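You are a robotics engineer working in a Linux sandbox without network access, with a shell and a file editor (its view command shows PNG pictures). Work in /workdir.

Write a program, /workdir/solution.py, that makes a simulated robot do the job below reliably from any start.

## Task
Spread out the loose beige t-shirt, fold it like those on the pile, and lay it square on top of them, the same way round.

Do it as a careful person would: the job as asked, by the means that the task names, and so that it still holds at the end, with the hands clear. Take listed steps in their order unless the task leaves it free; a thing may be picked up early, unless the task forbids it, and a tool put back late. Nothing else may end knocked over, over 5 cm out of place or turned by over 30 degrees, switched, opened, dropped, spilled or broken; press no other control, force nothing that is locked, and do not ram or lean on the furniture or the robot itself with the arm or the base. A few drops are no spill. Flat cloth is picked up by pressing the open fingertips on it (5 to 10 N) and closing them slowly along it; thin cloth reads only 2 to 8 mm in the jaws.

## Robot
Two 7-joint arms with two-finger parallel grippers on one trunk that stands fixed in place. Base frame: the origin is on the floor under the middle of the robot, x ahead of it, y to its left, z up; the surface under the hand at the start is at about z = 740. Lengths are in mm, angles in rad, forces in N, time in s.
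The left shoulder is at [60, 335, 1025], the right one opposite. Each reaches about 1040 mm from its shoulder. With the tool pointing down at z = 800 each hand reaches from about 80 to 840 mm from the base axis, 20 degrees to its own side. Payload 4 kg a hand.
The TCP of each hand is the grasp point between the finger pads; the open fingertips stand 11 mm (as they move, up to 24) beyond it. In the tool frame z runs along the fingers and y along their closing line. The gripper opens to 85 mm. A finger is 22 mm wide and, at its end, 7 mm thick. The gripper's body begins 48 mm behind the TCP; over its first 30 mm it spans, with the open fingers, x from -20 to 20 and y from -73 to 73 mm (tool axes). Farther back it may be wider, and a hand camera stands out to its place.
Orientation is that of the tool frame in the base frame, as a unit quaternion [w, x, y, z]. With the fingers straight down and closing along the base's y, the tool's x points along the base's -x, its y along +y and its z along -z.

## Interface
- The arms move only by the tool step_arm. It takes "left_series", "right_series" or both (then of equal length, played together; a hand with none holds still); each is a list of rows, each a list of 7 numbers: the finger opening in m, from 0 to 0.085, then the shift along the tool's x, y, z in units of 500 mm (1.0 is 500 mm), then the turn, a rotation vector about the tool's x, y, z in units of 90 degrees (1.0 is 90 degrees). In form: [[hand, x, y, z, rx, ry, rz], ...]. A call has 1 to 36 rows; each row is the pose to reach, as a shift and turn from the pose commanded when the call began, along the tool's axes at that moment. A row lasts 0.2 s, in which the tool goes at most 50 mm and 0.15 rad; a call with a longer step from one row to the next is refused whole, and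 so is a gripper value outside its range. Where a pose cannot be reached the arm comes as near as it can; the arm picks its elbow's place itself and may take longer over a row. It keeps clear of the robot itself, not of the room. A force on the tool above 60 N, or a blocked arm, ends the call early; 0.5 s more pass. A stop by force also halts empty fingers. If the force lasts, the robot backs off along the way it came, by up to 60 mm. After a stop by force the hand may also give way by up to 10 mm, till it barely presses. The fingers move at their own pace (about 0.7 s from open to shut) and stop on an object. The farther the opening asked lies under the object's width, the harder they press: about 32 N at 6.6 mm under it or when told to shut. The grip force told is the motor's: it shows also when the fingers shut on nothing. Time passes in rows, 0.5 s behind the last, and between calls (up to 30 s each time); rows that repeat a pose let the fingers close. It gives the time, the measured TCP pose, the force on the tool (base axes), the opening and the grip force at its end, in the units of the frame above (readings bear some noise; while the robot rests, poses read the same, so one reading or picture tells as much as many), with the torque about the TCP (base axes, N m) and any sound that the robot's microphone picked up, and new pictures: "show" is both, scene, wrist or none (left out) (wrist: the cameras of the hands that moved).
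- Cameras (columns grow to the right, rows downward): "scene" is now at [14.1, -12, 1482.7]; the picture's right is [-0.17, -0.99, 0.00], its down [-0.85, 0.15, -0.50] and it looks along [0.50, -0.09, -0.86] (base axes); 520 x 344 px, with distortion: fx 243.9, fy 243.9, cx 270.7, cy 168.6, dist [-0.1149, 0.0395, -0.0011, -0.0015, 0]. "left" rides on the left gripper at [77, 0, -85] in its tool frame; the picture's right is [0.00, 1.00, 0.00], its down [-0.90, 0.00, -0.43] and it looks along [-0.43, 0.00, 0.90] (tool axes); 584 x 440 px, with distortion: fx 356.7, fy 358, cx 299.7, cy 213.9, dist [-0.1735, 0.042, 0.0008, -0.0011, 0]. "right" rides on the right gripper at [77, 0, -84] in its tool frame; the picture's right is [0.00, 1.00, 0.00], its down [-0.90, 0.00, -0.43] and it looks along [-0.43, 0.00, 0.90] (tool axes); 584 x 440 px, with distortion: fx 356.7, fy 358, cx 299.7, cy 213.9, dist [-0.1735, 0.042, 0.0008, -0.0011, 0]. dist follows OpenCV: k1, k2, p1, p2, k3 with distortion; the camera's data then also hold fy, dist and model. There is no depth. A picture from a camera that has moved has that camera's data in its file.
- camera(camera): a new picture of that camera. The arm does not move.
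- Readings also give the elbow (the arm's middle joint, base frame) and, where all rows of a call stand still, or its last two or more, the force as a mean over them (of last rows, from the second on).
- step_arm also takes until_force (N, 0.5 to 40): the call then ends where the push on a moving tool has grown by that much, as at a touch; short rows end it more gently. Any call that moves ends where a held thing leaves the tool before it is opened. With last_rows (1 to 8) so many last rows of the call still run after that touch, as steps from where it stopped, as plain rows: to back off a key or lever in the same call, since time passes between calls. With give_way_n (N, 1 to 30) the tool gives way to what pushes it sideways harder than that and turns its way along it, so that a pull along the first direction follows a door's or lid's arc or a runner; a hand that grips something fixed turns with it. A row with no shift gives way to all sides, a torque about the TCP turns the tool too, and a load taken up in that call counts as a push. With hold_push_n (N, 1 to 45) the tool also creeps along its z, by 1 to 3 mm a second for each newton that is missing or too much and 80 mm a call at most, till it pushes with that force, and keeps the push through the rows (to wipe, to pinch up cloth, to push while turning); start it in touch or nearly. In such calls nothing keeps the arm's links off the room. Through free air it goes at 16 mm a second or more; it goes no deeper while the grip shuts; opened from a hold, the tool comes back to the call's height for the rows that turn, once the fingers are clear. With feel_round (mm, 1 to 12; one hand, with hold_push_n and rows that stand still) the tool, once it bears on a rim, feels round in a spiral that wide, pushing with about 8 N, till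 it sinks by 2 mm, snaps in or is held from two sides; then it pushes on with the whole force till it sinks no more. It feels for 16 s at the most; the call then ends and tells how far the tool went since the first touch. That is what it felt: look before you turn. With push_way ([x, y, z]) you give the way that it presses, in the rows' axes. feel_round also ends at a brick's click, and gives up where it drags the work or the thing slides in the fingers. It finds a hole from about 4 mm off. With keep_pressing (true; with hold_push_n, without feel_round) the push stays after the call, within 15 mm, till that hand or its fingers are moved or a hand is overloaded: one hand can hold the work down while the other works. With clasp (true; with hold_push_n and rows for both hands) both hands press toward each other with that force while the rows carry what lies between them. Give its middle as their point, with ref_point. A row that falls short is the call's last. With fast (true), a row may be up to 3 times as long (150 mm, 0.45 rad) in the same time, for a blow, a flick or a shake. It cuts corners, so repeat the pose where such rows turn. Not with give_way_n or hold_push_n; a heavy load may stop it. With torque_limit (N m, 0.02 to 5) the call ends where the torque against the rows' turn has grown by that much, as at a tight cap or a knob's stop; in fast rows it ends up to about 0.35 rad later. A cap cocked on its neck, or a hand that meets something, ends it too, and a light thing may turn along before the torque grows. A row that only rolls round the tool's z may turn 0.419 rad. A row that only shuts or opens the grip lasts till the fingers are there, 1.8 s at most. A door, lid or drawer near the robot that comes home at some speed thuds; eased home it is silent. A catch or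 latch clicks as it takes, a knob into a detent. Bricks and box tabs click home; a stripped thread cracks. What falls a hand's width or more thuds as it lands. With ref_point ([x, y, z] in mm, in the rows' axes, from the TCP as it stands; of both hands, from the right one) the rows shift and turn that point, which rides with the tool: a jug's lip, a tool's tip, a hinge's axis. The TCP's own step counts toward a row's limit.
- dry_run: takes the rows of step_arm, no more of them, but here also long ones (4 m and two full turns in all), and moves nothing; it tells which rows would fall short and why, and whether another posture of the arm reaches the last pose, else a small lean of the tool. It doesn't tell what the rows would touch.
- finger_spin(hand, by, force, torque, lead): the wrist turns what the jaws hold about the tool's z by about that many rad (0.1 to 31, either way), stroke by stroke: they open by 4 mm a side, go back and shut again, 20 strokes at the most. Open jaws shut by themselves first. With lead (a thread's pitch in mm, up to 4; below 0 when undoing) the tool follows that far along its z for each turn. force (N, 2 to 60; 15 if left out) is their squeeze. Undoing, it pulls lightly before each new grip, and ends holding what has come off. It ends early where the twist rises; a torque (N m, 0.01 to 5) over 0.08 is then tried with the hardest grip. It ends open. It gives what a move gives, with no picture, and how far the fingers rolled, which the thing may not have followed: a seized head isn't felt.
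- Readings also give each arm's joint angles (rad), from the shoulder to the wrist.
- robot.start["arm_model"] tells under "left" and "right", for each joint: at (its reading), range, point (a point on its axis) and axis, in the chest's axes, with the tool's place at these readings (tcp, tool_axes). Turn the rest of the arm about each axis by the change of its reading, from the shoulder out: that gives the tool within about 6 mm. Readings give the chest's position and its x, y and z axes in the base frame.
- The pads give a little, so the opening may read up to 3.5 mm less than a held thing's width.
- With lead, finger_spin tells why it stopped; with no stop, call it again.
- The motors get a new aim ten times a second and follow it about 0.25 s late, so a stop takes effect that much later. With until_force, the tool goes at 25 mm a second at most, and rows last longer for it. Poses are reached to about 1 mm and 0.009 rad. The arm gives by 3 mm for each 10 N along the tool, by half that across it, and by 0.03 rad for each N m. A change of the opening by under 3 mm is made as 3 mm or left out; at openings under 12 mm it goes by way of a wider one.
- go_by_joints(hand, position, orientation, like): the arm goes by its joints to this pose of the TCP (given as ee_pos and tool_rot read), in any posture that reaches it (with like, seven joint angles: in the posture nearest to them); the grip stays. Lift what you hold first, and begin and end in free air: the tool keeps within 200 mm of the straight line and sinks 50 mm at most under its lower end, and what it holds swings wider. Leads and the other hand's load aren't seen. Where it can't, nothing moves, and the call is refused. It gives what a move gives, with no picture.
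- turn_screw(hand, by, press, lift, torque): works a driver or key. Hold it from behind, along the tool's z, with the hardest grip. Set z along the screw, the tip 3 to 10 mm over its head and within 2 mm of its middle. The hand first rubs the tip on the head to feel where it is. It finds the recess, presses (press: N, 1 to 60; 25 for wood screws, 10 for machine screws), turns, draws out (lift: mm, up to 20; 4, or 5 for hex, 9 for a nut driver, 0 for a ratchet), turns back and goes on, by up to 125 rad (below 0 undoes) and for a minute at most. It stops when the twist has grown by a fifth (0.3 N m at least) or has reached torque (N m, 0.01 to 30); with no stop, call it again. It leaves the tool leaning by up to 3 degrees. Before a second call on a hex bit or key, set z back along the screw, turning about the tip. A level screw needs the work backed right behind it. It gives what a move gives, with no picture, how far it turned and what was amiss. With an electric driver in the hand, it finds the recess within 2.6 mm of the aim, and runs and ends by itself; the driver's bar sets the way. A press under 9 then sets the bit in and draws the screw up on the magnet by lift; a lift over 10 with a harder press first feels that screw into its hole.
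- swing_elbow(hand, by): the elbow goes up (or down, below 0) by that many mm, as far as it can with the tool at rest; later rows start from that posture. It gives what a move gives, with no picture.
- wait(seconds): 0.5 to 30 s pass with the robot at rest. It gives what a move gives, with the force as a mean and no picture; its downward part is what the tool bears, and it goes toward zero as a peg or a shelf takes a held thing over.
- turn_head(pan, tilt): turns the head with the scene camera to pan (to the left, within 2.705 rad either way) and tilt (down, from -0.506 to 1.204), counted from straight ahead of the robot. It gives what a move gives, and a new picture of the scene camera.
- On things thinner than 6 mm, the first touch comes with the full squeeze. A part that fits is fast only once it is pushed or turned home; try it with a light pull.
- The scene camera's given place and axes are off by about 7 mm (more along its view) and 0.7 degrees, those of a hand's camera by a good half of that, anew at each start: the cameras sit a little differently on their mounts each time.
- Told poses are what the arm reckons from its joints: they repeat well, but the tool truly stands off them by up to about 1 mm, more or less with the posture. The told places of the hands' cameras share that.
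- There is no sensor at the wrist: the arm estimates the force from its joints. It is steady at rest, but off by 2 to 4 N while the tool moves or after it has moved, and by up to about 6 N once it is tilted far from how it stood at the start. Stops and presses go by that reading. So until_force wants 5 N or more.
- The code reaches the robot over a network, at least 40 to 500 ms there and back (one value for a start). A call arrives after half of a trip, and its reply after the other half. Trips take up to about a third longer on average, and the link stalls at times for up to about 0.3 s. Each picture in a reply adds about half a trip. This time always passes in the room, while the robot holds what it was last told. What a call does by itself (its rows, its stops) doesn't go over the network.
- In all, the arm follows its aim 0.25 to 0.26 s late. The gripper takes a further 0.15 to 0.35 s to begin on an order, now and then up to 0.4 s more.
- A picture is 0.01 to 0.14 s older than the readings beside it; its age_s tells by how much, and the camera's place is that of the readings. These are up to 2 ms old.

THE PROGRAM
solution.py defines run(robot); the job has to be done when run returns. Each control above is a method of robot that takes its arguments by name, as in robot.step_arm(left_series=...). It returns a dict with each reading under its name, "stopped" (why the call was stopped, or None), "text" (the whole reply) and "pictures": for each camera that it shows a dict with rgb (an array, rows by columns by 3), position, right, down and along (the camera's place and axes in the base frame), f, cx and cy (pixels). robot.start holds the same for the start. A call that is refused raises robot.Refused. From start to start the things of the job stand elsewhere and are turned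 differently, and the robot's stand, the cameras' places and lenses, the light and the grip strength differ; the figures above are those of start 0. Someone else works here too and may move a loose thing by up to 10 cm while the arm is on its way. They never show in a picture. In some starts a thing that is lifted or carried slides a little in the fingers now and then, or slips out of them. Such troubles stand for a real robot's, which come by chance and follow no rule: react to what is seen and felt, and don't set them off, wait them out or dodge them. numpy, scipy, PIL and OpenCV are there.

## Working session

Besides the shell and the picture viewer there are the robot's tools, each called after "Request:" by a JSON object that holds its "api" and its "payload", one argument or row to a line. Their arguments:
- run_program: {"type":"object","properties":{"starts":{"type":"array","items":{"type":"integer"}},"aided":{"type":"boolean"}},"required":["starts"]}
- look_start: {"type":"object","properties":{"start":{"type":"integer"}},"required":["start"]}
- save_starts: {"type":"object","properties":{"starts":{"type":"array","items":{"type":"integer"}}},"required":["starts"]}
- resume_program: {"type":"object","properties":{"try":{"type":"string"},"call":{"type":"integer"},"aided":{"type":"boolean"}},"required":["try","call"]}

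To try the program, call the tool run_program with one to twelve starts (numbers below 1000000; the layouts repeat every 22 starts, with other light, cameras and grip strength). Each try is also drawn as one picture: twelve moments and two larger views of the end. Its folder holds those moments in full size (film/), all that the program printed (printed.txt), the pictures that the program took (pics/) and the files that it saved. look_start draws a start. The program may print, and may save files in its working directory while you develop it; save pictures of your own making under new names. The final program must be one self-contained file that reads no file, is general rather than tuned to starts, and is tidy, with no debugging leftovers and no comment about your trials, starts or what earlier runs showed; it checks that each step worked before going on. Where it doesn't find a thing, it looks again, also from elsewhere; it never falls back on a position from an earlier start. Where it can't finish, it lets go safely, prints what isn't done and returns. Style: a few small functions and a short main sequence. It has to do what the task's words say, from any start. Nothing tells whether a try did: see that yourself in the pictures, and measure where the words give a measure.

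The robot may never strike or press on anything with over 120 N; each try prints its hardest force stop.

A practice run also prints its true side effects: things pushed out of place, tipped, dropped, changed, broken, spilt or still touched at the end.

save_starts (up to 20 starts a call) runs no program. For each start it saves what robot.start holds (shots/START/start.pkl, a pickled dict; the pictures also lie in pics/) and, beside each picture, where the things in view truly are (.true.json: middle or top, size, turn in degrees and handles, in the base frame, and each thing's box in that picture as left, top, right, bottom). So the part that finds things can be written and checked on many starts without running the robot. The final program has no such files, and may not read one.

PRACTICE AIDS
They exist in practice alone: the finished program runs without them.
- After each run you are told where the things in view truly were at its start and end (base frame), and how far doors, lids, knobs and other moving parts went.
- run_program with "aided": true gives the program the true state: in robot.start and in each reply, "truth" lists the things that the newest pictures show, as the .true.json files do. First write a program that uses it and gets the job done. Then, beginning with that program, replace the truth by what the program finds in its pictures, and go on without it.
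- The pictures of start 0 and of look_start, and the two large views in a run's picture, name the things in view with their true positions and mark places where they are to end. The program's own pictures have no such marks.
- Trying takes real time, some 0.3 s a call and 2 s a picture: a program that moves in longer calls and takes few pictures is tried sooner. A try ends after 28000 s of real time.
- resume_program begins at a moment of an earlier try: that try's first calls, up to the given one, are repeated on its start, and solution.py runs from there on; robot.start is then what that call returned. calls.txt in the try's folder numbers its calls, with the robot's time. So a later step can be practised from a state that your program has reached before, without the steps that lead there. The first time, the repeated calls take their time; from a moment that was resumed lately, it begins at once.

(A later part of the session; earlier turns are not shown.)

```bash
cd /workdir && sed -n 1,420p p2.py
```

```text
# ---------------------------------------------------------------- the arms

UP = np.array([0, 0, 1.0])
HAND_LENGTH, WRIST_NEAREST, WRIST_FARTHEST = 310, 265, 708
ELBOW_UP = [0, 0.6, 0, 1.4, 0, 1.1, 0]


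def swing(lean, toward):
    """The turn that swings hanging fingertips toward a heading."""
    return Rotation.from_rotvec(np.radians(lean) * np.r_[heading(toward - 90), 0])


def tool(yaw=180, lean=0, toward=0):
    """Fingers down with the camera facing yaw - 180, their tips then swung toward a heading."""
    return swing(lean, toward) * Rotation.from_euler('z', yaw, degrees=True) * Rotation.from_quat([0, 1, 0, 0])


def shoulder(hand):
    return np.array([60, 335 * SIDE[hand], 1025.0])


def within_reach(hand, place, attitude):
    """The attitude, tilted as little as is needed to bring the wrist within the arm's reach."""
    way, fingers = place - shoulder(hand), attitude.apply(UP)
    length = np.linalg.norm(way)
    angle = np.arccos(np.clip(fingers @ way / length, -1, 1))
    cosines = (length ** 2 + HAND_LENGTH ** 2 - np.square([WRIST_NEAREST, WRIST_FARTHEST])) / (2 * HAND_LENGTH * length)
    axis = np.cross(fingers, way)
    excess = angle - np.clip(angle, *np.arccos(np.clip(cosines, -1, 1)))
    return Rotation.from_rotvec(excess * axis / np.linalg.norm(axis)) * attitude


def level(hand, spot, yaw, lean=0):
    """An attitude that reaches the spot with both fingertips equally low, leaning about as asked."""
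    for angle in sorted(range(-60, 61, 2), key=lambda a: abs(a - lean)):
        attitude = tool(yaw, angle, yaw - 180)
        wrists = np.array([[*spot, TABLE + 30], [*spot, TABLE + 70]]) - HAND_LENGTH * attitude.apply(UP)
        reach = np.linalg.norm(wrists - shoulder(hand), axis=1)
        if WRIST_NEAREST + 5 < reach.min() and reach.max() < WRIST_FARTHEST - 8:
            return attitude
    return tool(yaw, lean, yaw - 180)


def rows_between(start, goal, step):
    """Poses for the hands, one row apart, along straight lines."""
    def apart(a, b):
        return max(max(np.linalg.norm(a[h][0] - b[h][0]) / step, (a[h][1].inv() * b[h][1]).magnitude() / 0.135)
                   for h in a)

    def pose(hand, share):
        (p0, q0), (p1, q1) = start[hand], goal[hand]
        place = p0 + share * (p1 - p0)
        return place, within_reach(hand, place, q0 * Rotation.from_rotvec(share * (q0.inv() * q1).as_rotvec()))

    rows, share, stride = [{h: pose(h, 0) for h in start}], 0, 1 / np.ceil(max(1, apart(start, goal)))
    while share < 1 - 1e-9:
        for more in min(stride, 1 - share) * 0.7 ** np.arange(20):
            row = {h: pose(h, share + more) for h in start}
            if apart(rows[-1], row) <= 1.03:
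                break
        rows.append(row)
        share += more
    return rows[1:]


class Arms:
    """Moves of one or both hands; a pose is (place of the TCP, attitude)."""

    def __init__(self, robot):
        self.robot, self.state = robot, robot.start
        self.gap = {h: float(np.clip(robot.start[h + '_finger_gap'], 0, 85)) for h in HANDS}

    def pose(self, hand):
        return np.array(self.state[hand + '_ee_pos'], float), Rotation.from_quat(np.roll(self.state[hand + '_tool_rot'], -1))

    def held(self):
        return np.array([self.state[h + '_finger_gap'] for h in HANDS])

    def call(self, series, **options):
        self.state = self.robot.step_arm(**{h + '_series': rows for h, rows in series.items()}, **options)
        if self.state['stopped']:
            raise Trouble(self.state['stopped'])

    def row(self, hand, place, attitude):
        p0, q0 = self.pose(hand)
        shift, spin = q0.inv().apply(place - p0) / 500, (q0.inv() * attitude).as_rotvec() / (np.pi / 2)
        return [self.gap[hand] / 1000, *shift.tolist(), *spin.tolist()]

    def follow(self, paths, step=45, gap=None, rest=0, show='none', **options):
        """Lead the hands together through their lists of poses."""
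        if gap is not None:
            self.gap.update(dict.fromkeys(paths, gap))
        stations = [{h: self.pose(h) for h in paths}]
        stations += [{h: (np.array(p, float), q) for h, (p, q) in zip(paths, poses)} for poses in zip(*paths.values())]
        rows = [row for a, b in zip(stations, stations[1:]) for row in rows_between(a, b, step)]
        rows += rows[-1:] * rest
        while rows:
            turned = [max((self.pose(h)[1].inv() * row[h][1]).magnitude() for h in paths) for row in rows[:36]]
            count = next((i for i, angle in enumerate(turned) if i and angle > 2.8), len(turned))
            now, rows = rows[:count], rows[count:]
            self.call({h: [self.row(h, *row[h]) for row in now] for h in paths}, show='none' if rows else show, **options)
            if any(np.linalg.norm((self.pose(h)[0] - now[-1][h][0])[:2]) > 25 for h in paths):
                raise Trouble('a hand fell short of its goal')

    def go(self, poses, **options):
        self.follow({h: [pose] for h, pose in poses.items()}, **options)

    def shift(self, shifts, **options):
        """Lead the hands through lists of shifts from where they are."""
        self.follow({h: [(self.pose(h)[0] + s, self.pose(h)[1]) for s in path] for h, path in shifts.items()}, **options)

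    def grip(self, hands, gap, rows=1, **options):
        self.gap.update(dict.fromkeys(hands, gap))
        self.call({h: [[gap / 1000, 0, 0, 0, 0, 0, 0]] * rows for h in hands}, show='none', **options)

    def hover(self, spots, gap, height=TABLE + 75, **options):
        """Bring the fingertips over spots, each given as (x and y, attitude)."""
        self.go({h: ([*(p - q.apply(8 * UP)[:2]), height], q) for h, (p, q) in spots.items()}, gap=gap, **options)

    def press(self, spots, gap, force):
        """Set the open fingertips on the cloth; returns the options that keep up the push."""
        dip = max(abs(q.apply([0, 0.4 * gap, 0])[2]) for _, q in spots.values())
        self.hover(spots, gap, TABLE + 31 + dip + 3 * (force < 5), step=15, rest=2)
        way = np.sum([self.pose(h)[1].inv().apply(-UP) for h in spots], 0)
        offset = np.mean([self.state[h + '_force'][2] for h in spots])
        push = {'hold_push_n': float(np.clip(force + offset, 1, 14)), 'push_way': (way / np.linalg.norm(way)).tolist()}
        self.grip(spots, gap, rows=7 if force >= 5 else 3, **push)
        return push

    def pinch(self, spots, gap, inward, force=7, enough=3, sweep=0, aside=0):
        """Pinch up the cloth; a hand that gets too little of it tries again, farther inward and aside.

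        With a sweep, the open fingers first slide that far inward, to scoop up an edge.
        """
        ways = {h: (inward - p) / np.linalg.norm(inward - p) for h, (p, _) in spots.items()}
        for least in (enough, enough, 1.5):
            push = self.press(spots, gap, force)
            if sweep:
                self.shift({h: [[*(sweep * ways[h]), 0]] for h in spots}, step=8, **push)
            if sweep or gap > 55:
                self.grip(spots, 28, rows=4, **push)
            try:
                self.grip(spots, 0, **push)
            except Trouble:                   # a fold that slips through the closing fingers ends the call
                self.grip(spots, 0, **push)
            missed = [h for h in spots if self.state[h + '_finger_gap'] < least]
            if not missed:
                return
            self.release(missed, gap, 45)
            spots = {h: (p + 10 * ways[h] + aside, q) for h, (p, q) in spots.items() if h in missed}
            force = min(force + 2, 10)
            self.hover(spots, gap)
        raise Trouble('the fingers got no cloth')

    def release(self, hands, gap, rise=90):
        self.grip(hands, gap)
        self.shift({h: [rise * UP] for h in hands})

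    def parked(self, hand):
        return np.array([560, 480 * SIDE[hand], 1120.0]), tool()

    def unfurl(self, hands):
        """Bring the arms, from whatever posture, out of the head's view with their elbows up."""
        for hand in sorted(hands, key=lambda h: -SIDE[h] * self.pose(h)[0][1]):
            place, attitude = self.parked(hand)
            self.state = self.robot.go_by_joints(hand=hand, position=place.tolist(), like=ELBOW_UP,
                                                 orientation=np.roll(attitude.as_quat(), 1).tolist())

    def park(self):
        """Take the hands up and out of the head's view, the nearer one first."""
        for hand in sorted(HANDS, key=lambda h: self.pose(h)[0][0]):
            place, attitude = self.pose(hand)
            if np.linalg.norm(place - self.parked(hand)[0]) > 20:
                above = np.r_[place[:2], max(place[2], TABLE + 180)]
                for rising in (attitude, tool()):
                    with suppress(Trouble):
                        self.follow({hand: [(above, rising), self.parked(hand)]})
                        break
                self.unfurl([hand])

    def let_go(self):
        """Set down whatever cloth is held and take the hands away."""
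        shut = [h for h in HANDS if self.gap[h] == 0]
        holding = [h for h in shut if self.state[h + '_finger_gap'] > 1]
        if holding:
            self.shift({h: [min(0, TABLE + 85 - self.pose(h)[0][2]) * UP] for h in holding})
        if shut:
            self.release(shut, 40, 60)
        self.park()


# ---------------------------------------------------------------- the workplace

class Bench:
    """What the cameras tell about the table, the pile and the loose shirt."""

    HEAD_POSES = ((0, 1.0), (-0.3, 1.0), (0.3, 1.0), (0, 0.8))

    def __init__(self, robot, arms):
        self.robot, self.arms = robot, arms
        self.errors = {name: np.zeros(6) for name in ('scene',) + HANDS}
        self.free = np.ones(GRID.shape[:2], bool)
        self.shapes = list(SHAPES)

    def picture(self, camera):
        """The camera's picture in the latest reply."""
        picture = self.arms.state['pictures'][camera]
        placed = {k: np.array(picture[k], float) for k in ('position',) + AXES}
        return remounted(dict(picture, camera=camera, **placed), self.errors[camera])

    def looks(self, least):
        """Look with the head from one angle after another; yields the pieces of cloth where so many show."""
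        self.arms.park()
        for pan, tilt in self.HEAD_POSES:
            self.arms.state = self.robot.turn_head(pan=pan, tilt=tilt)
            self.scene = self.picture('scene')
            rgb, self.seen = top_view(self.scene, CLOTH)
            patches = patches_in(cloth_in(rgb, self.seen) & self.free)
            if len(patches) >= least:
                self.patch = patches[0]
                yield patches
        raise Trouble('the shirt is not to be seen in a shape that I can work from')

    def disturbed(self):
        """Whether the shirt's edges, where the arms leave them in view, have shifted since the last full look."""
        now, before = (np.dstack(np.gradient(ndimage.gaussian_filter(c.astype(np.float32), 2)))
                       for c in (cloth_in(*top_view(self.picture('scene'), CLOTH)), self.patch))
        match = cv2.matchTemplate(np.pad(now, ((60, 60), (60, 60), (0, 0))), before, cv2.TM_CCORR)
        return match[60, 60] < 0.8 * match.max()

    def survey(self):
        """True up the cameras on the loose shirt, then find the table's far edge and the pile."""
        for _ in range(3):
            place = GRID[next(self.looks(2))[0]].mean(0)
            pictures = []
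            for ahead, twist in ((130, 0), (0, 90), (-40, 0)):
                self.arms.go({h: ([*(place + [ahead, 40 + 190 * SIDE[h]]), TABLE + 340], tool(180 + twist * SIDE[h]))
                              for h in HANDS}, gap=0, show='wrist')
                pictures += [self.picture(h) for h in HANDS]
            self.arms.park()
            self.arms.state['pictures'] = self.robot.camera(camera='scene')['pictures']
            if not self.disturbed():
                break
        else:
            raise Trouble('the shirt does not lie still')
        self.errors = mounting_errors(self.scene, pictures, place)
        loose, pile = (GRID[p].mean(0) for p in next(self.looks(2))[:2])
        self.far_edge = far_edge_of_table(self.scene, loose)
        picture = self.from_above(pile, TABLE + 30)
        self.top = height_of_top(self.scene, picture, pile)
        self.measure_pile(picture, pile)

    def from_above(self, place, z):
        self.arms.go({'right': ([*(place - [62, 0]), z + 500], tool(180, 15))}, gap=0, show='wrist')
        return self.picture('right')

    def measure_pile(self, picture, place):
        self.pile = Shirt(outline_near(picture, place, self.top - 6), 'folded')
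        if self.pile.misfit > 12:
            raise Trouble('the pile is not to be made out')
        self.free = (np.abs((GRID - self.pile.middle()) @ turn(self.pile.angle) - [15, -25]) > self.pile.size() / 2 + 40).any(-1)

    def shirt(self):
        """The loose shirt, in the shape that fits its outline best of those it may have by now."""
        for patches in self.looks(1):
            outline = outline_of(patches[0], self.seen & self.free)
            shirt = min((Shirt(outline, shape) for shape in self.shapes), key=lambda s: s.misfit + 3 * len(s.creases))
            if shirt.misfit < 25:
                self.shapes = self.shapes[max(0, self.shapes.index(shirt.shape) - 2):]
                return shirt

    def approach(self, spots, gap):
        """Hover over the spots, and make sure that nothing has been moved meanwhile."""
        self.arms.hover(spots, gap, show='scene')
        if self.disturbed():
            raise Trouble('the cloth has been moved')


# ---------------------------------------------------------------- the steps

def working_place(bench, shirt):
    """Where the neck should lie for the shirt to be spread out between the pile and the table's edges."""
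    return np.array([bench.far_edge - (87 if 'hem' in shirt.creases else 45), bench.pile.middle()[1] + 495])


def slide(arms, bench, shirt):
    """Draw the shirt by its shoulders to the working place, square to the table."""
    own = {'left': (-55, 185), 'right': (-50, -150)}
    spots = {h: (shirt.at(*own[h]), tool(180, 35)) for h in HANDS}
    goal = working_place(bench, shirt)
    goal[0] += np.clip(goal[0] - shirt.neck[0], 0, 8 if 'hem' in shirt.creases else 16)
    bench.approach(spots, 40)
    push = arms.press(spots, 40, 6)
    arms.shift({h: [[*(goal + own[h] - spots[h][0]), 0]] for h in HANDS}, step=20, **push)
    arms.shift({h: [70 * UP] for h in HANDS})


def turn_out_sleeve(arms, bench, shirt):
    """Take the sleeve that lies on the shirt by its cuff and lay it out to the side."""
    angle, cuff = shirt.angle, shirt.turned_over('sleeve', -162, -333)
    spots = {'right': (cuff, tool(angle + 166))}
    bench.approach(spots, 40)
    arms.pinch(spots, 40, shirt.turned_over('sleeve', -130, -230), force=4)
    end = np.r_[shirt.at(-141, -368), TABLE + 32]
    crest = (arms.pose('right')[0] + end) / 2 + 105 * UP
    arms.follow({'right': [(crest, tool(angle + 198, 15, 30)), (end, tool(angle + 231, 30, 30))]}, step=30)
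    arms.grip(['right'], 40)
    arms.shift({'right': [[31, -25, 0], [31, -25, 70]]}, step=15)


def free_left_corner(arms, bench, shirt, yaw):
    """Draw the turned-up hem back till its left corner is off the sleeve, and take that corner."""
    way = turn(yaw) @ [-125, 65]
    arms.shift({'left': [[*(0.15 * way), 20], [*way, 20]], 'right': [[*(0.15 * way), 40], [*way, 90]]}, step=20)
    arms.release(['left'], 40, 70)
    expected = shirt.turned_over('hem', HEM, HALF_WIDTH) + way + turn(yaw) @ [-20, -30]
    arms.hover({'left': (expected, tool(270 + yaw))}, 0, TABLE + 200, show='wrist')
    outline = outline_near(bench.picture('left'), expected, CLOTH)
    outline = outline[np.linalg.norm(outline - expected, axis=1) < 70]
    if not len(outline):
        raise Trouble('the corner of the hem is not to be seen')
    corner = outline[np.argmax(outline @ heading(yaw + 68))] + turn(yaw) @ [-14, -13]
    spots = {'left': (corner, level('left', corner, 270 + yaw))}
    arms.hover(spots, 50)
    arms.pinch(spots, 50, corner + turn(yaw) @ [-100, -100])


def turn_down_hem(arms, bench, shirt):
    """Take both corners of the hem that lies up over the chest and lay it down toward the robot."""
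    angle = shirt.angle
    yaw = angle + 2 * (shirt.creases['hem'][0] - 180)
    left, right = shirt.at(-328, 268), shirt.turned_over('hem', HEM + 22, -220)
    left += (shirt.edge(left, yaw + 90) - 10) * heading(yaw + 90)
    right += turn(yaw) @ [shirt.edge(right, yaw) - 18, 28 - shirt.edge(right - 10 * heading(yaw), yaw - 90)]
    right[0] = min(right[0], bench.far_edge - 40)                  # keep the hand off the wall
    spots = {'left': (left, tool(270 + yaw)), 'right': (right, level('right', right, 180 + yaw, 40))}
    bench.approach(spots, 40)
    arms.pinch(spots, 40, shirt.at(-250, 50), enough=2.2)
    free_left_corner(arms, bench, shirt, yaw)
    paths = {}
    for hand, crest, height, yaws in (('left', (-410, 245), 235, (270 + yaw, 270 + angle)),
                                      ('right', (-305, -204), 345, (180 + yaw, 90 + angle))):
        start, attitude = arms.pose(hand)
        crest = np.r_[shirt.at(*crest), TABLE + height]
        end = np.r_[np.maximum(shirt.at(HEM + 15, 226 * SIDE[hand]), [172, -np.inf]), TABLE + 62]
        paths[hand] = [(start + 0.3 * (crest - start), attitude), (crest, tool(np.mean(yaws))), (end, tool(yaws[1]))]
    arms.follow(paths, step=38)
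    arms.release(HANDS, 50, 130)
    arms.go({h: ([450, 400 * SIDE[h], 1050], tool(180 + 30 * SIDE[h])) for h in HANDS})


def fold_side(arms, bench, shirt):
    """Lift a side by its fold line till it hangs free, and lay it back under the body."""
    width = bench.pile.size()[1]
    if shirt.shape == 'flat':
        far = 'left' if shirt.neck[1] < 0 else 'right'
        line, taper, beyond = width / 2 - 24, 5, max(25, abs(shirt.neck[1]))
    else:
        far, done = ('right', 'left') if 'left' in shirt.creases else ('left', 'right')
        line, taper, beyond = np.clip(width - 30 - shirt.creases[done][1], width / 2 - 30, width / 2 + 10), 9, 25
    side, near = SIDE[far], HANDS[far == 'left']
    ends = {far: (-45, line), near: (max(HEM + 60, 45 - shirt.creases['end'][1]), line - taper)}
    spots = {h: (shirt.at(x, side * y), 180 + shirt.angle, 35 * (h == far)) for h, (x, y) in ends.items()}
    spots = {h: (p, level(h, p, yaw, lean)) for h, (p, yaw, lean) in spots.items()}
    arms.hover({near: spots[near]}, 66, TABLE + 160)
    bench.approach(spots, 66)
    arms.pinch(spots, 66, shirt.at(-330, side * line))
    paths = {}
    for hand, lift, taut in ((far, 230, 9), (near, 135, -12)):
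        stations = ((0, -0.15 * lift, 0.25 * lift), (0, -lift, lift), (0, -lift, 0.85 * lift),
                    (taut, 0, 10), (taut, beyond, 6))
        paths[hand] = [[*(turn(shirt.angle) @ [x, side * y]), z] for x, y, z in stations]
    arms.shift(paths, step=32)
    arms.release(HANDS, 25)


def scooping(hand, angle):
    """The attitude in which a hand's outer finger gets under a side edge."""
    return tool(180 + angle, 25, angle - 90 * SIDE[hand])


def scoop(arms, bench, shirt, x, **options):
    """Take the shirt by both side edges, with all its layers, at that distance along it."""
    spots = {h: (shirt.at(x, SIDE[h] * (shirt.side(h, x) - 10)), scooping(h, shirt.angle)) for h in HANDS}
    bench.approach(spots, 50)
    arms.pinch(spots, 50, (spots['left'][0] + spots['right'][0]) / 2, force=6, **options)


def comb_out(arms, angle):
    """Let go of the side edges, and stroke them flat on the way out."""
    arms.grip(HANDS, 30)
    arms.shift({h: [[*(out * heading(angle + 90 * SIDE[h])), up] for out, up in ((35, 5), (60, 60))] for h in HANDS}, step=15)


def fold_in_half(arms, bench, shirt):
    """Lift the strip across its middle, in line with its ends, and draw it back over its lower half."""
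    scoop(arms, bench, shirt, PEAK - bench.pile.size()[0] + 9, sweep=5, enough=1.8)
    held = np.array([SIDE[h] * shirt.own(arms.pose(h)[0][:2])[1] for h in HANDS])
    straight = np.array([(shirt.side(h, -60) + shirt.side(h, HEM + 75)) / 2 - 18 for h in HANDS])
    taut = straight - held + max(0, 13 - np.sum(straight - held)) / 2
    stations = ((30, 55), (240, 185), (230, 170), (20, 140), (-150, 100), (-235, 26), (-260, 18))
    arms.shift({h: [[*(turn(shirt.angle) @ [x, SIDE[h] * y]), z] for x, z in stations] for h, y in zip(HANDS, taut)}, step=35)
    comb_out(arms, shirt.angle)


def lay_on_pile(arms, bench, shirt):
    """Scoop the folded shirt up below its shoulders, hem included, and lay it on the pile from its near edge on."""
    bench.measure_pile(bench.from_above(bench.pile.middle(), bench.top), bench.pile.middle())
    place, pile, top = shirt.middle(), bench.pile, bench.top
    shirt = Shirt(outline_near(bench.from_above(place, TABLE + 20), place, TABLE + 12), 'folded')
    length = shirt.creases['end'][1]
    x = np.clip(-HEM - 2 * length - 76, -108, -70)
    scoop(arms, bench, shirt, x, sweep=22, enough=6.8, aside=-20 * heading(shirt.angle))
    own = {h: (arms.pose(h)[0][:2] - shirt.middle()) @ turn(shirt.angle) + [0, 8 * SIDE[h]] for h in HANDS}

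    def carry(over, stations):
        """A station is: how far short of its place over that shirt a hand is, how high, and how far it tips the collar up."""
        arms.follow({h: [([*(over.middle() + turn(over.angle) @ (own[h] - [back, 0])), z],
```

```bash
cd /workdir && sed -n 421,900p p2.py; cat dbg.py; cat x0.py; cat x4.py
```

```text
                          swing(tip, over.angle) * scooping(h, over.angle))
                         for back, z, tip in stations(own[h][0] + shirt.size()[0] / 2)] for h in HANDS}, step=28, show='scene')

    def lifting(hang):
        return [(15, TABLE + 70, 10), (0.6 * hang, TABLE + 20 + 0.85 * hang, 30), (0.7 * hang, top + 100 + hang, 38)]

    def laying(hang, z=top):
        return [(hang - 4, z + 100 + hang, 38), (hang - 4, z + 17 + hang, 38),
                (0.5 * hang + 10, z + 20 + 0.7 * hang, 38), (19, z + 97, 38), (3, z + 47, 23)]

    taken = arms.held()
    carry(shirt, lifting)
    if (arms.held() < 0.62 * taken).any():
        carry(shirt, lambda hang: laying(hang, TABLE)[2:])
        raise Trouble('a hand has lost some of the layers')
    carry(pile, laying)
    comb_out(arms, pile.angle)


def check_pile(arms, bench):
    """Look from above whether the shirt lies within the edges of the pile."""
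    arms.park()
    pile = bench.pile
    outline = outline_near(bench.from_above(pile.middle(), bench.top + 20), pile.middle(), bench.top + 20)
    overhang = (np.abs((outline - pile.middle()) @ turn(pile.angle)) - pile.size() / 2).max()
    if overhang > 28:
        raise Trouble(f'the shirt is on the pile, but stands out by {overhang:.0f} mm')


def next_step(bench, shirt):
    if shirt.shape in ('heaped', 'hem up', 'sleeve in', 'flat'):
        off = np.r_[shirt.neck - working_place(bench, shirt), shirt.angle]
        if (np.abs(off) > np.array([22, 35, 5]) * (2 if shirt.shape == 'hem up' else 1)).any():
            return slide
    return {'heaped': turn_out_sleeve, 'sleeve in': turn_out_sleeve, 'hem up': turn_down_hem, 'flat': fold_side,
            'left folded': fold_side, 'right folded': fold_side, 'strip': fold_in_half, 'folded': lay_on_pile}[shirt.shape]


def fold_and_pile(arms, bench):
    """Look at the shirt and do what its shape calls for, till it is on the pile."""
    for _ in range(16):
        shirt = bench.shirt()
        step = next_step(bench, shirt)
        try:
            step(arms, bench, shirt)
            if step is lay_on_pile:
                return
        except Trouble as trouble:
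            print(f'{step.__name__}: {trouble}; looking again')
            arms.let_go()
    raise Trouble(f'the shirt is still on the table ({shirt.shape})')


def run(robot):
    arms = Arms(robot)
    bench = Bench(robot, arms)
    try:
        arms.unfurl(HANDS)
        bench.survey()
        fold_and_pile(arms, bench)
        check_pile(arms, bench)
    except (Trouble, robot.Refused) as trouble:
        print(f'Not done: {trouble}')
    with suppress(Trouble, robot.Refused):
        arms.let_go()


# ---- practice logging
import pickle as _pk, time as _tm, sys as _sys, traceback as _tb
_LOG=open('log.txt','w'); _PICS=[]
np.set_printoptions(precision=1,suppress=True,linewidth=200)
def _log(*a): print(*a,file=_LOG,flush=True)
def _who():
    f=_sys._getframe(2); n=[]
    while f and f.f_code.co_name not in('run','_main'): n.append(f.f_code.co_name); f=f.f_back
    n=[x for x in n if x not in('call','follow','go','<dictcomp>','<genexpr>','<listcomp>','_shirt','fold_and_pile')][::-1]; return '.'.join(n)
class _Robot:
    def __init__(s,r): s._r=r; s.start=r.start; s.Refused=r.Refused; s.n=0
    def __getattr__(s,name):
        def f(**kw):
            t0=_tm.time(); tag=_who()
            try: o=getattr(s._r,name)(**kw)
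            except s.Refused as e: _log('REFUSED',tag,e); raise
            s.n+=1
            if 'left_ee_pos' in o:
                keep=[l for l in o['text'].split('\n') if 'reach' in l or 'short' in l or 'slid' in l or 'sound' in l]
                _log(f"[{s.n}] {tag} t={o['t']} real={_tm.time()-t0:.0f}",*[f"{h[0]}:{np.round(o[h+'_ee_pos']).astype(int).tolist()} F{np.round(o[h+'_force']).astype(int).tolist()} g{o[h+'_finger_gap']} J{np.round(o.get(h+'_joint angles',[0]*7),1)[[0,2,4,6]].tolist()}" for h in HANDS],o['stopped'] or '',*keep)
            if o.get('pictures'): _PICS.append({'t':o.get('t'),'pictures':o['pictures'],'truth':o.get('truth'),'tag':tag,'n':s.n})
            return o
        return f
_oshirt=Bench.shirt
def _shirt(b):
    s=_oshirt(b); _PICS[-1]['tag']=s.shape; _PICS[-1]['errors']=b.errors
    _log('SEE',s.shape,round(s.misfit,1),s.neck,round(s.angle,1),{k:round(float(v[1])) for k,v in s.creases.items()},'far',b.far_edge,'top',b.top,'pile',b.pile.middle(),b.pile.size(),round(b.pile.angle,1))
    for t in _PICS[-1]['truth'] or []:
        if 'own_corners' in t: _log('   truth',np.int_(t['own_corners']).tolist(),t['neck'],t['lies_open'],t['top_z'])
    return s
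Bench.shirt=_shirt
_main=run
def run(robot):
    try: _main(_Robot(robot))
    except Exception: _log('CRASH',_tb.format_exc())
    finally: _pk.dump(_PICS,open('log.pkl','wb'))

# ---- experiment on the last grasp
def restore(robot, arms, runs):
    import glob
    bench=Bench(robot,arms)
    for r in glob.glob(f'/workdir/runs/{runs}_*'):
        for l in _pk.load(open(r+'/log.pkl','rb')):
            if 'errors' in l and l['t']==robot.start['t'] and np.abs(l['pictures']['scene']['rgb'].astype(int)-robot.start['pictures']['scene']['rgb']).mean()<8:
                bench.errors=l['errors']; line=[x for x in open(r+'/log.txt') if x.startswith('SEE')][0]
                w=line.replace('[',' ').replace(']',' ').split(); bench.far_edge=float(w[w.index('far')+1]); bench.top=float(w[w.index('top')+1])
                p=np.array([float(w[w.index('pile')+i]) for i in (1,2)])
                bench.measure_pile(bench.from_above(p,bench.top),p)
                return bench,int(r.split('start')[-1])
def tr(arms):
    for t in arms.state.get('truth') or []:
        if 'own_corners' in t: return np.int_(t['own_corners']).tolist(),np.int_(t['neck']).tolist()
def _shift(a,shifts,**o):
    if _sys._getframe(1).f_code.co_name=='fold_in_half':
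        P={h:[(a.pose(h)[0]+s,a.pose(h)[1]) for s in path] for h,path in shifts.items()}
        a.follow({h:p[:2] for h,p in P.items()},show='both',**o); _PICS[-1]['tag']='carry top'; a.follow({h:p[2:] for h,p in P.items()},show='both',**o); _PICS[-1]['tag']='carry end'
    else: _oshift(a,shifts,**o)
Arms.shift=_shift
def _main(robot):
    arms=Arms(robot); bench,k=restore(robot,arms,'030'); _log('START',k,_tm.ctime())
    fold_in_half(arms,bench,bench.shirt()); s=bench.shirt(); p=s.middle()
    s=Shirt(outline_near(bench.from_above(p, TABLE + 20), p, TABLE + 12), 'folded'); _PICS[-1]['tag']='end'; _log('SIZE',s.size(),s.angle,s.misfit)
```

```bash
cd /workdir && cat v32.py; python v32.py 37; cat v34.py; python v34.py 37; ls runs | tail -14; ls runs/037_start198
```

```text
# aided runs: true corners on the pile against its true box (positive = beyond), hem places
import pickle,sys,glob,numpy as np
PILES=[[469, -594], [419, -444], [419, -494], [469, -494], [419, -494], [419, -494], [419, -494], [419, -494], [419, -494], [419, -394], [419, -494], [469, -594], [419, -494], [419, -544], [419, -544], [419, -394], [419, -494], [419, -494], [469, -594], [419, -494], [419, -544], [419, -494]]
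for run in sys.argv[1:]:
  A=[]
  for r in sorted(glob.glob(f'runs/{int(run):03d}_*'),key=lambda s:int(s.split('start')[-1])):
    k=int(r.split('start')[-1]); L=pickle.load(open(r+'/log.pkl','rb')); c=np.array(PILES[k%22],float)
    F=[l for l in L if l['tag']=='check_pile.from_above']; T=[l for l in L if l['tag']=='lay_on_pile.from_above']
    if not F: continue
    a,b=[[t for t in l['truth'] if 'own_corners' in t][0] for l in (T[-1],F[0])]
    def m(t):
        C=np.array(t['corners']); n=C[np.argsort(C[:,0])[:2]]; return n[np.argsort(-n[:,1])]
    na,nb=m(a),m(b)
    v=[*(c[0]-186-nb[:,0]),b['neck'][0]-c[0]-165,b['neck'][1]-c[1],a['neck'][0]+21-na[:,0].mean(),b['neck'][0]+21-nb[:,0].mean(),a['top_z']-740,b['top_z']-779,*(a['neck'][0]-np.array(a['own_corners'])[:2,0]),*(b['neck'][0]-np.array(b['own_corners'])[:2,0])]
    A.append(v); print(k,'near l/r %4.0f %4.0f neck %4.0f y %4.0f | len %4.0f > %4.0f | height %3.0f > %3.0f | hem %3.0f %3.0f > %3.0f %3.0f'%tuple(v))
  print('run',run,'median',np.median(A,0).round())
180 near l/r  -15  -16 neck    4 y    8 | len  364 >  360 | height  43 >  44 | hem  68  78 >  63  71
184 near l/r  -14  -22 neck   -2 y   -8 | len  362 >  352 | height  46 >  44 | hem  67  68 >  52  52
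194 near l/r  -25  -20 neck   -1 y    8 | len  366 >  348 | height  42 >  45 | hem  61  69 >  36  50
195 near l/r  -31  -18 neck   -1 y    4 | len  358 >  346 | height  45 >  44 | hem  76  43 >  47  44
196 near l/r   -6  -16 neck   -1 y    5 | len  366 >  360 | height  43 >  43 | hem  71  82 >  59  70
197 near l/r  -24   -9 neck    4 y   18 | len  358 >  360 | height  49 >  48 | hem  71  79 >  59  85
198 near l/r  -17  -30 neck   -1 y  -11 | len  372 >  348 | height  42 >  47 | hem  72  82 >  48  63
199 near l/r  -15  -22 neck  -20 y    8 | len  365 >  334 | height  41 >  43 | hem  74  71 >  27  40
200 near l/r  -19  -16 neck    1 y   -2 | len  358 >  356 | height  44 >  51 | hem  67  73 >  60  67
201 near l/r  -12  -14 neck    0 y    7 | len  364 >  359 | height  47 >  46 | hem  96  73 >  63  61
202 near l/r   -7  -24 neck   -4 y   14 | len  366 >  352 | height  43 >  47 | hem  75  74 >  55  57
203 near l/r  -10  -22 neck   -5 y    6 | len  360 >  351 | height  46 >  48 | hem  74  68 >  55  42
run 37 median [-15. -19.  -1.   6. 364. 352.  44.  46.  72.  73.  55.  59.]
import pickle,sys,glob,re,numpy as np
for run in sys.argv[1:]:
  A=[]
  for r in sorted(glob.glob(f'runs/{int(run):03d}_*'),key=lambda s:int(s.split('start')[-1])):
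    k=int(r.split('start')[-1]); L=pickle.load(open(r+'/log.pkl','rb'))
    F=[l for l in L if l['tag']=='check_pile.from_above']; T=[l for l in L if l['tag']=='lay_on_pile.from_above']; C=[l for l in L if l['tag']=='lay_on_pile.carry']
    if not F: continue
    tr=lambda l:[t for t in l['truth'] if 'own_corners' in t][0]
    X=open(r+'/log.txt').read().split('\n')
    P=lambda l:np.array([eval(p) for p in re.findall(r'[lr]:(\[.*?\])',l)],float)
    g0=P([l for l in X if 'lay_on_pile.scoop.pinch.grip' in l][-1]); g1=P([l for l in X if 'lay_on_pile.carry' in l][-1])
    def m(t):
        C=np.array(t['corners']); n=C[np.argsort(C[:,0])[:2]]; return n[np.argsort(-n[:,1])]
    a,c,b=tr(T[-1]),tr(C[-1]),tr(F[0]); h=tr(C[0]); gh=P([l for l in X if 'lay_on_pile.carry' in l][0])
    v=[(g0[:,0]-m(a)[:,0]).mean(),(g1[:,0]-m(c)[:,0]).mean(),(g1[:,0]-m(b)[:,0]).mean(),a['neck'][0]-g0[:,0].mean(),c['neck'][0]-g1[:,0].mean(),b['neck'][0]-g1[:,0].mean(),
       m(a)[:,1].mean()-g0[:,1].mean(),m(b)[:,1].mean()-g1[:,1].mean(),a['neck'][1]-g0[:,1].mean(),b['neck'][1]-g1[:,1].mean(),h['neck'][0]-gh[:,0].mean(),h['neck'][2]-gh[:,2].mean(),h['centre'][0]-gh[:,0].mean(),h['centre'][2]-gh[:,2].mean(),h['centre'][1]-gh[:,1].mean()]
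    A.append(v); print(k,'hang %4.0f %4.0f %4.0f | neck %4.0f %4.0f %4.0f | near y %4.0f > %4.0f | neck y %4.0f > %4.0f | air: neck %4.0f %4.0f centre %4.0f %4.0f y %4.0f'%tuple(v))
  print('run',run,'median',np.median(A,0).round())
180 hang  246  236  237 | neck   96  100  102 | near y   -6 >   -0 | neck y   -4 >    6 | air: neck  102   -8 centre  -10  -91 y    4
184 hang  252  241  242 | neck   90   86   90 | near y    1 >   -7 | neck y   -6 >   -6 | air: neck   92  -30 centre  -12  -96 y   -4
194 hang  249  231  232 | neck   96   92   96 | near y   -2 >   -2 | neck y   -2 >    6 | air: neck   98   -6 centre  -14  -90 y   -0
195 hang  250  232  232 | neck   88   91   93 | near y  -36 >    2 | neck y   22 >    2 | air: neck  100  -18 centre  -10 -100 y   -5
196 hang  246  236  236 | neck  100  102  102 | near y    3 >    2 | neck y   -2 >    7 | air: neck  100  -34 centre  -12  -91 y    4
197 hang  262  252  252 | neck   75   82   86 | near y    2 >    8 | neck y    8 >   16 | air: neck   84  -13 centre  -14 -105 y    2
198 hang  242  223  220 | neck  110   98  107 | near y    2 >  -16 | neck y   -6 >  -15 | air: neck  105  -16 centre   -5  -82 y   -2
199 hang  240  230  228 | neck  104   81   84 | near y  -12 >  -13 | neck y    4 >    1 | air: neck   94  -38 centre   -7  -91 y   -3
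200 hang  242  233  234 | neck   94   98  100 | near y   -5 >    6 | neck y    5 >    4 | air: neck  102  -18 centre   -7  -91 y    4
201 hang  253  244  246 | neck   90   91   92 | near y    2 >   -4 | neck y    3 >    8 | air: neck   94  -30 centre  -18  -90 y    0
202 hang  254  240  240 | neck   92   86   91 | near y  -14 >  -10 | neck y    6 >   10 | air: neck   94  -19 centre  -14  -95 y   -2
203 hang  253  244  244 | neck   86   82   86 | near y    3 >   -8 | neck y   -7 >    6 | air: neck   90  -29 centre  -18  -91 y    3
run 37 median [249. 236. 237.  93.  91.  92.  -1.  -3.   0.   6.  96. -18. -12. -91.
   0.]
036_start192
036_start193
037_start180
037_start184
037_start194
037_start195
037_start196
037_start197
037_start198
037_start199
037_start200
037_start201
037_start202
037_start203
calls.txt
film
film.png
log.pkl
log.txt
pics
printed.txt
solution.py
```

```bash
cd /workdir && cat runs/037_start198/log.txt | tail -32 | cut -c1-260; cat runs/037_start198/printed.txt; python - <<'E'
import pickle
L=pickle.load(open('runs/037_start198/log.pkl','rb'))
import pprint
pprint.pprint(L[-1]['truth'])
E
```

```text
[102] fold_in_half.shift t=265.9 real=81 l:[326, 112, 782] F[0, 0, 1] g3.6 J[-0.2, -0.7, -0.6, 0.3] r:[318, -127, 782] F[3, 2, 4] g3.6 J[-0.2, -0.7, -0.7, 0.4] 
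[103] fold_in_half.comb_out.grip t=267.3 real=20 l:[325, 112, 783] F[-1, 0, 1] g30.4 J[-0.2, -0.7, -0.6, 0.3] r:[318, -127, 782] F[1, 0, 1] g29.6 J[-0.2, -0.7, -0.7, 0.4] 
[104] fold_in_half.comb_out.shift t=269.5 real=19 l:[327, 172, 842] F[-2, 0, -1] g30.4 J[-0.4, -0.6, -0.5, 0.3] r:[316, -188, 841] F[0, -1, 0] g29.6 J[-0.4, -0.6, -0.6, 0.4] 
[105] shirt.looks.park t=272.5 real=2 l:[327, 172, 842] F[-2, 0, 0] g30.4 J[-0.4, -0.6, -0.5, 0.3] r:[560, -479, 1120] F[-1, 0, 0] g29.6 J[-0.4, -0.3, 0.1, 0.2] 
[106] shirt.looks.park.unfurl t=274.0 real=1 l:[327, 172, 842] F[-2, 0, 0] g30.4 J[-0.4, -0.6, -0.5, 0.3] r:[560, -481, 1120] F[-1, 0, 0] g29.6 J[-0.3, 0.0, -0.0, 0.3] 
[107] shirt.looks.park t=277.0 real=2 l:[558, 480, 1120] F[-1, 0, 0] g30.4 J[-0.4, -0.3, 0.1, 0.2] r:[560, -480, 1120] F[1, 1, 1] g29.6 J[-0.3, 0.0, -0.0, 0.3] 
[108] shirt.looks.park.unfurl t=278.4 real=1 l:[560, 480, 1120] F[0, 0, 1] g30.4 J[-0.3, -0.0, 0.0, 0.3] r:[560, -480, 1120] F[0, 1, 0] g29.6 J[-0.3, 0.0, -0.0, 0.3] 
[109] shirt.looks t=279.5 real=2 l:[560, 480, 1120] F[0, 0, 0] g30.4 J[-0.3, -0.0, 0.0, 0.3] r:[560, -480, 1120] F[0, 1, 0] g29.6 J[-0.3, 0.0, -0.0, 0.3] 
SEE folded 4.0 [647.2 -14.6] -1.1 {'left': 139, 'right': 139, 'end': 357} far 952.0 top 764.0 pile [ 470.8 -589.2] [362.6 281.2] 0.4
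   truth [[573, 42, 747], [563, -63, 757], [564, 25, 766], [536, -70, 759]] [645.0, -17.0, 742.0] 0.29 782.0
[110] lay_on_pile.from_above t=281.8 real=3 l:[560, 480, 1120] F[0, 0, 0] g30.4 J[-0.3, -0.0, 0.0, 0.3] r:[409, -588, 1265] F[0, -1, 1] g0.0 J[-0.7, 0.1, -0.2, 0.7] 
[111] lay_on_pile.from_above t=285.9 real=5 l:[560, 480, 1120] F[0, 0, 0] g30.4 J[-0.3, -0.0, 0.0, 0.3] r:[420, -12, 1262] F[0, 1, 1] g0.0 J[0.6, -0.6, 0.5, -0.9] 
[112] lay_on_pile.scoop.approach.hover t=289.6 real=5 l:[538, 127, 815] F[-1, 0, 0] g50.4 J[-0.0, -0.3, -0.4, 0.1] r:[533, -143, 815] F[0, 0, 1] g50.0 J[-0.3, -0.7, 0.1, -0.3] 
[113] lay_on_pile.scoop.pinch.press.hover t=292.1 real=11 l:[538, 124, 779] F[-1, 1, 1] g50.4 J[-0.0, -0.3, -0.4, 0.2] r:[533, -145, 779] F[0, 0, 2] g50.0 J[-0.3, -0.7, 0.2, -0.3] 
[114] lay_on_pile.scoop.pinch.press.grip t=294.1 real=18 l:[538, 121, 771] F[-2, 4, 7] g50.8 J[-0.0, -0.3, -0.4, 0.2] r:[533, -141, 772] F[0, -2, 5] g50.0 J[-0.3, -0.6, 0.2, -0.3] 
[115] lay_on_pile.scoop.pinch.shift t=295.3 real=14 l:[537, 99, 772] F[-1, 0, 0] g50.4 J[0.0, -0.3, -0.4, 0.1] r:[533, -120, 773] F[0, -1, 1] g50.0 J[-0.2, -0.6, 0.1, -0.3] 
[116] lay_on_pile.scoop.pinch.grip t=297.5 real=30 l:[537, 98, 769] F[-3, 2, 6] g28.0 J[0.0, -0.3, -0.4, 0.1] r:[533, -118, 770] F[-1, -3, 6] g28.0 J[-0.2, -0.6, 0.1, -0.3] 
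[117] lay_on_pile.scoop.pinch.grip t=299.3 real=33 l:[537, 92, 770] F[-3, -3, 10] g8.4 J[0.0, -0.3, -0.4, 0.2] r:[533, -114, 769] F[-1, 0, 9] g8.8 J[-0.2, -0.6, 0.1, -0.3] 
[118] lay_on_pile.carry t=303.7 real=81 l:[367, 102, 1103] F[-1, -6, 0] g8.0 J[-0.7, -0.7, -1.0, 0.6] r:[361, -115, 1106] F[0, 5, 0] g8.0 J[-2.0, -2.7, 0.4, -0.8] 
[119] lay_on_pile.carry t=315.3 real=204 l:[508, -480, 860] F[-2, -7, 0] g8.0 J[1.2, -0.1, 0.7, -1.4] r:[512, -700, 862] F[-2, 5, 2] g8.0 J[-1.6, -1.9, 1.1, 0.4] 
[120] lay_on_pile.carry t=316.3 real=23 l:[526, -479, 813] F[-2, -6, 2] g8.0 J[1.0, -0.2, 0.6, -1.3] r:[526, -701, 815] F[-1, 6, 5] g8.4 J[-1.4, -1.8, 1.2, 0.3] 
[121] lay_on_pile.comb_out.grip t=318.8 real=46 l:[524, -480, 814] F[-2, 0, 0] g30.0 J[1.0, -0.2, 0.6, -1.3] r:[526, -700, 815] F[-1, -1, 1] g30.0 J[-1.4, -1.8, 1.2, 0.4] 
[122] lay_on_pile.comb_out.shift t=321.8 real=26 l:[527, -416, 871] F[0, -2, 0] g30.0 J[1.0, -0.1, 0.6, -1.4] r:[525, -765, 873] F[-1, 0, 1] g30.0 J[-1.3, -1.8, 1.1, 0.5] 
[123] check_pile.park t=324.4 real=2 l:[527, -416, 870] F[-1, -1, 0] g30.0 J[1.0, -0.1, 0.6, -1.4] r:[560, -480, 1120] F[0, 0, 0] g30.0 J[-0.8, -1.3, 0.8, -0.2] 
[124] check_pile.park.unfurl t=328.5 real=3 l:[527, -416, 871] F[0, -1, 1] g30.0 J[1.0, -0.1, 0.6, -1.4] r:[560, -481, 1120] F[0, 0, 1] g30.0 J[-0.3, 0.0, 0.0, 0.3] 
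[125] check_pile.park t=333.7 real=4 l:[562, 480, 1122] F[-1, -1, -1] g30.0 J[-0.6, -0.7, 0.4, 0.1] r:[560, -481, 1120] F[-1, 0, 0] g30.0 J[-0.3, 0.0, 0.0, 0.3] 
[126] check_pile.park.unfurl t=336.2 real=3 l:[560, 480, 1120] F[0, 0, 0] g30.0 J[-0.3, 0.0, -0.0, 0.3] r:[560, -481, 1120] F[0, 0, 0] g30.0 J[-0.3, 0.0, 0.0, 0.3] 
[127] check_pile.from_above t=338.7 real=3 l:[560, 480, 1120] F[0, 0, 1] g30.0 J[-0.3, 0.0, -0.0, 0.3] r:[409, -588, 1284] F[0, 0, 0] g0.0 J[-0.7, 0.1, -0.2, 0.7] 
[128] let_go.release.grip t=341.0 real=2 l:[560, 480, 1120] F[0, 0, 1] g30.0 J[-0.3, 0.0, -0.0, 0.3] r:[408, -589, 1284] F[0, -1, 0] g40.0 J[-0.7, 0.1, -0.2, 0.7] 
[129] let_go.release.shift t=342.6 real=1 l:[560, 480, 1120] F[0, 0, 0] g30.0 J[-0.3, 0.0, -0.0, 0.3] r:[408, -589, 1344] F[1, 0, 0] g40.0 J[-0.9, -0.2, -0.1, 0.6] 
[130] let_go.park t=344.8 real=1 l:[560, 480, 1120] F[-2, 0, 1] g30.0 J[-0.3, 0.0, -0.0, 0.3] r:[559, -479, 1120] F[-1, -1, 1] g40.0 J[-0.4, -0.3, 0.1, 0.2] 
[131] let_go.park.unfurl t=346.3 real=1 l:[560, 480, 1120] F[-1, 0, 0] g30.0 J[-0.3, 0.0, -0.0, 0.3] r:[560, -480, 1121] F[0, -1, 0] g40.0 J[-0.3, -0.0, 0.0, 0.3] 
[{'centre': [469.0, -599.0, 793.0],
  'corners': [[300.0, -479.0, 809.0],
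              [313.0, -734.0, 799.0],
              [618.0, -744.0, 770.0],
              [627.0, -470.0, 804.0]],
  'lies_open': 0.27,
  'name': 'beige t-shirt',
  'neck': [633.0, -605.0, 781.0],
  'own_corners': [[585.0, -527.0, 781.0],
                  [570.0, -656.0, 793.0],
                  [565.0, -559.0, 801.0],
                  [540.0, -646.0, 794.0]],
  'top_z': 826.0},
 {'centre': [745.0, 450.0, 782.0],
  'foot_top_z': [740.0, 825.0],
  'name': 'blue laundry tote',
  'size': [300.0, 230.0, 85.0],
  'tilt': 0,
  'yaw': 0.0}]
```

```bash
cd /workdir && cat v33.py; python v33.py 37 199,198,194,195; ls -t pics | head -3; cat tg.py
```

```text
import pickle,sys,glob,numpy as np,cv2
from lib import save
rows=[]
for k in sys.argv[2].split(','):
    L=pickle.load(open(glob.glob(f'runs/{int(sys.argv[1]):03d}_start{k}')[0]+'/log.pkl','rb'))
    C=[l['pictures']['scene']['rgb'] for l in L if l['tag']=='lay_on_pile.carry']
    T=[l['pictures']['right']['rgb'] for l in L if l['tag']=='lay_on_pile.from_above'][-1]
    F=[l['pictures']['right']['rgb'] for l in L if l['tag']=='check_pile.from_above'][-1]
    z=lambda a:cv2.resize(np.ascontiguousarray(a),(400,400),interpolation=cv2.INTER_CUBIC)
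    im=np.hstack([z(T[10:340,135:465]),z(C[0][50:270,170:390]),z(C[-1][90:290,320:520]),z(F[10:340,135:465])]); cv2.putText(im,k,(5,25),0,.8,(255,0,0),2); rows.append(im)
save('pics/s.png',np.vstack(rows))
s.png
s1.png
a.png
# tg.py RUN tag[:cam[:n]] box res cols [starts] ; box relative to (xe, pile_y+490), or with prefix p relative to the pile's middle
import sys,glob,re
from lib import *
PILES=[[469, -594], [419, -444], [419, -494], [469, -494], [419, -494], [419, -494], [419, -494], [419, -494], [419, -494], [419, -394], [419, -494], [469, -594], [419, -494], [419, -544], [419, -544], [419, -394], [419, -494], [419, -494], [469, -594], [419, -494], [419, -544], [419, -494]]
runs=sorted(glob.glob(f'runs/{int(sys.argv[1]):03d}_*'),key=lambda s:int(re.findall(r'\d+',s)[-1]))
onp=sys.argv[3][0]=='p'; raw=sys.argv[3]=='raw'
rel=None if raw else [int(v) for v in sys.argv[3].lstrip('p').split(',')]; res=float(sys.argv[4]); cols=int(sys.argv[5]); ims=[]
only=[int(v) for v in sys.argv[6].split(',')] if len(sys.argv)>6 else None
for r in runs:
    k=int(r.split('start')[-1])
    if only and k not in only: continue
    p=PILES[k%22]; c=p if onp else (p[0]-229,p[1]+490)
    L=[l for l in pickle.load(open(r+'/log.pkl','rb')) if l['pictures']]
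    for it in sys.argv[2].split(','):
        tag,cam,n=(it.split(':')+['scene','0'][len(it.split(':'))-1:])
        P=[l for l in L if cam in l['pictures'] and l['tag']==tag]
        if len(P)<=max(int(n),0): continue
        pic=P[int(n)]['pictures'][cam]
        if raw: im=cv2.resize(pic['rgb'],None,fx=1/res,fy=1/res,interpolation=cv2.INTER_AREA)
        else:
            box=(c[0]+rel[0],c[0]+rel[1],c[1]+rel[2],c[1]+rel[3]); im=grid(ortho(pic,792 if onp else 745,box,res)[0],box,res)
            if onp: cv2.rectangle(im,(int((rel[3]-143)/res),int((rel[1]-186)/res)),(int((rel[3]+143)/res),int((rel[1]+186)/res)),(0,255,0))
        cv2.putText(im,f"{k} {it}",(45,32),0,.55,(255,0,0),2); ims.append(im)
H=max(i.shape[0] for i in ims); W=max(i.shape[1] for i in ims); ims=[np.pad(i,((0,H-i.shape[0]),(0,W-i.shape[1]),(0,0))) for i in ims]
while len(ims)%cols: ims.append(np.zeros_like(ims[0]))
save('pics/s.png',np.vstack([np.hstack(ims[i:i+cols]) for i in range(0,len(ims),cols)]))
```

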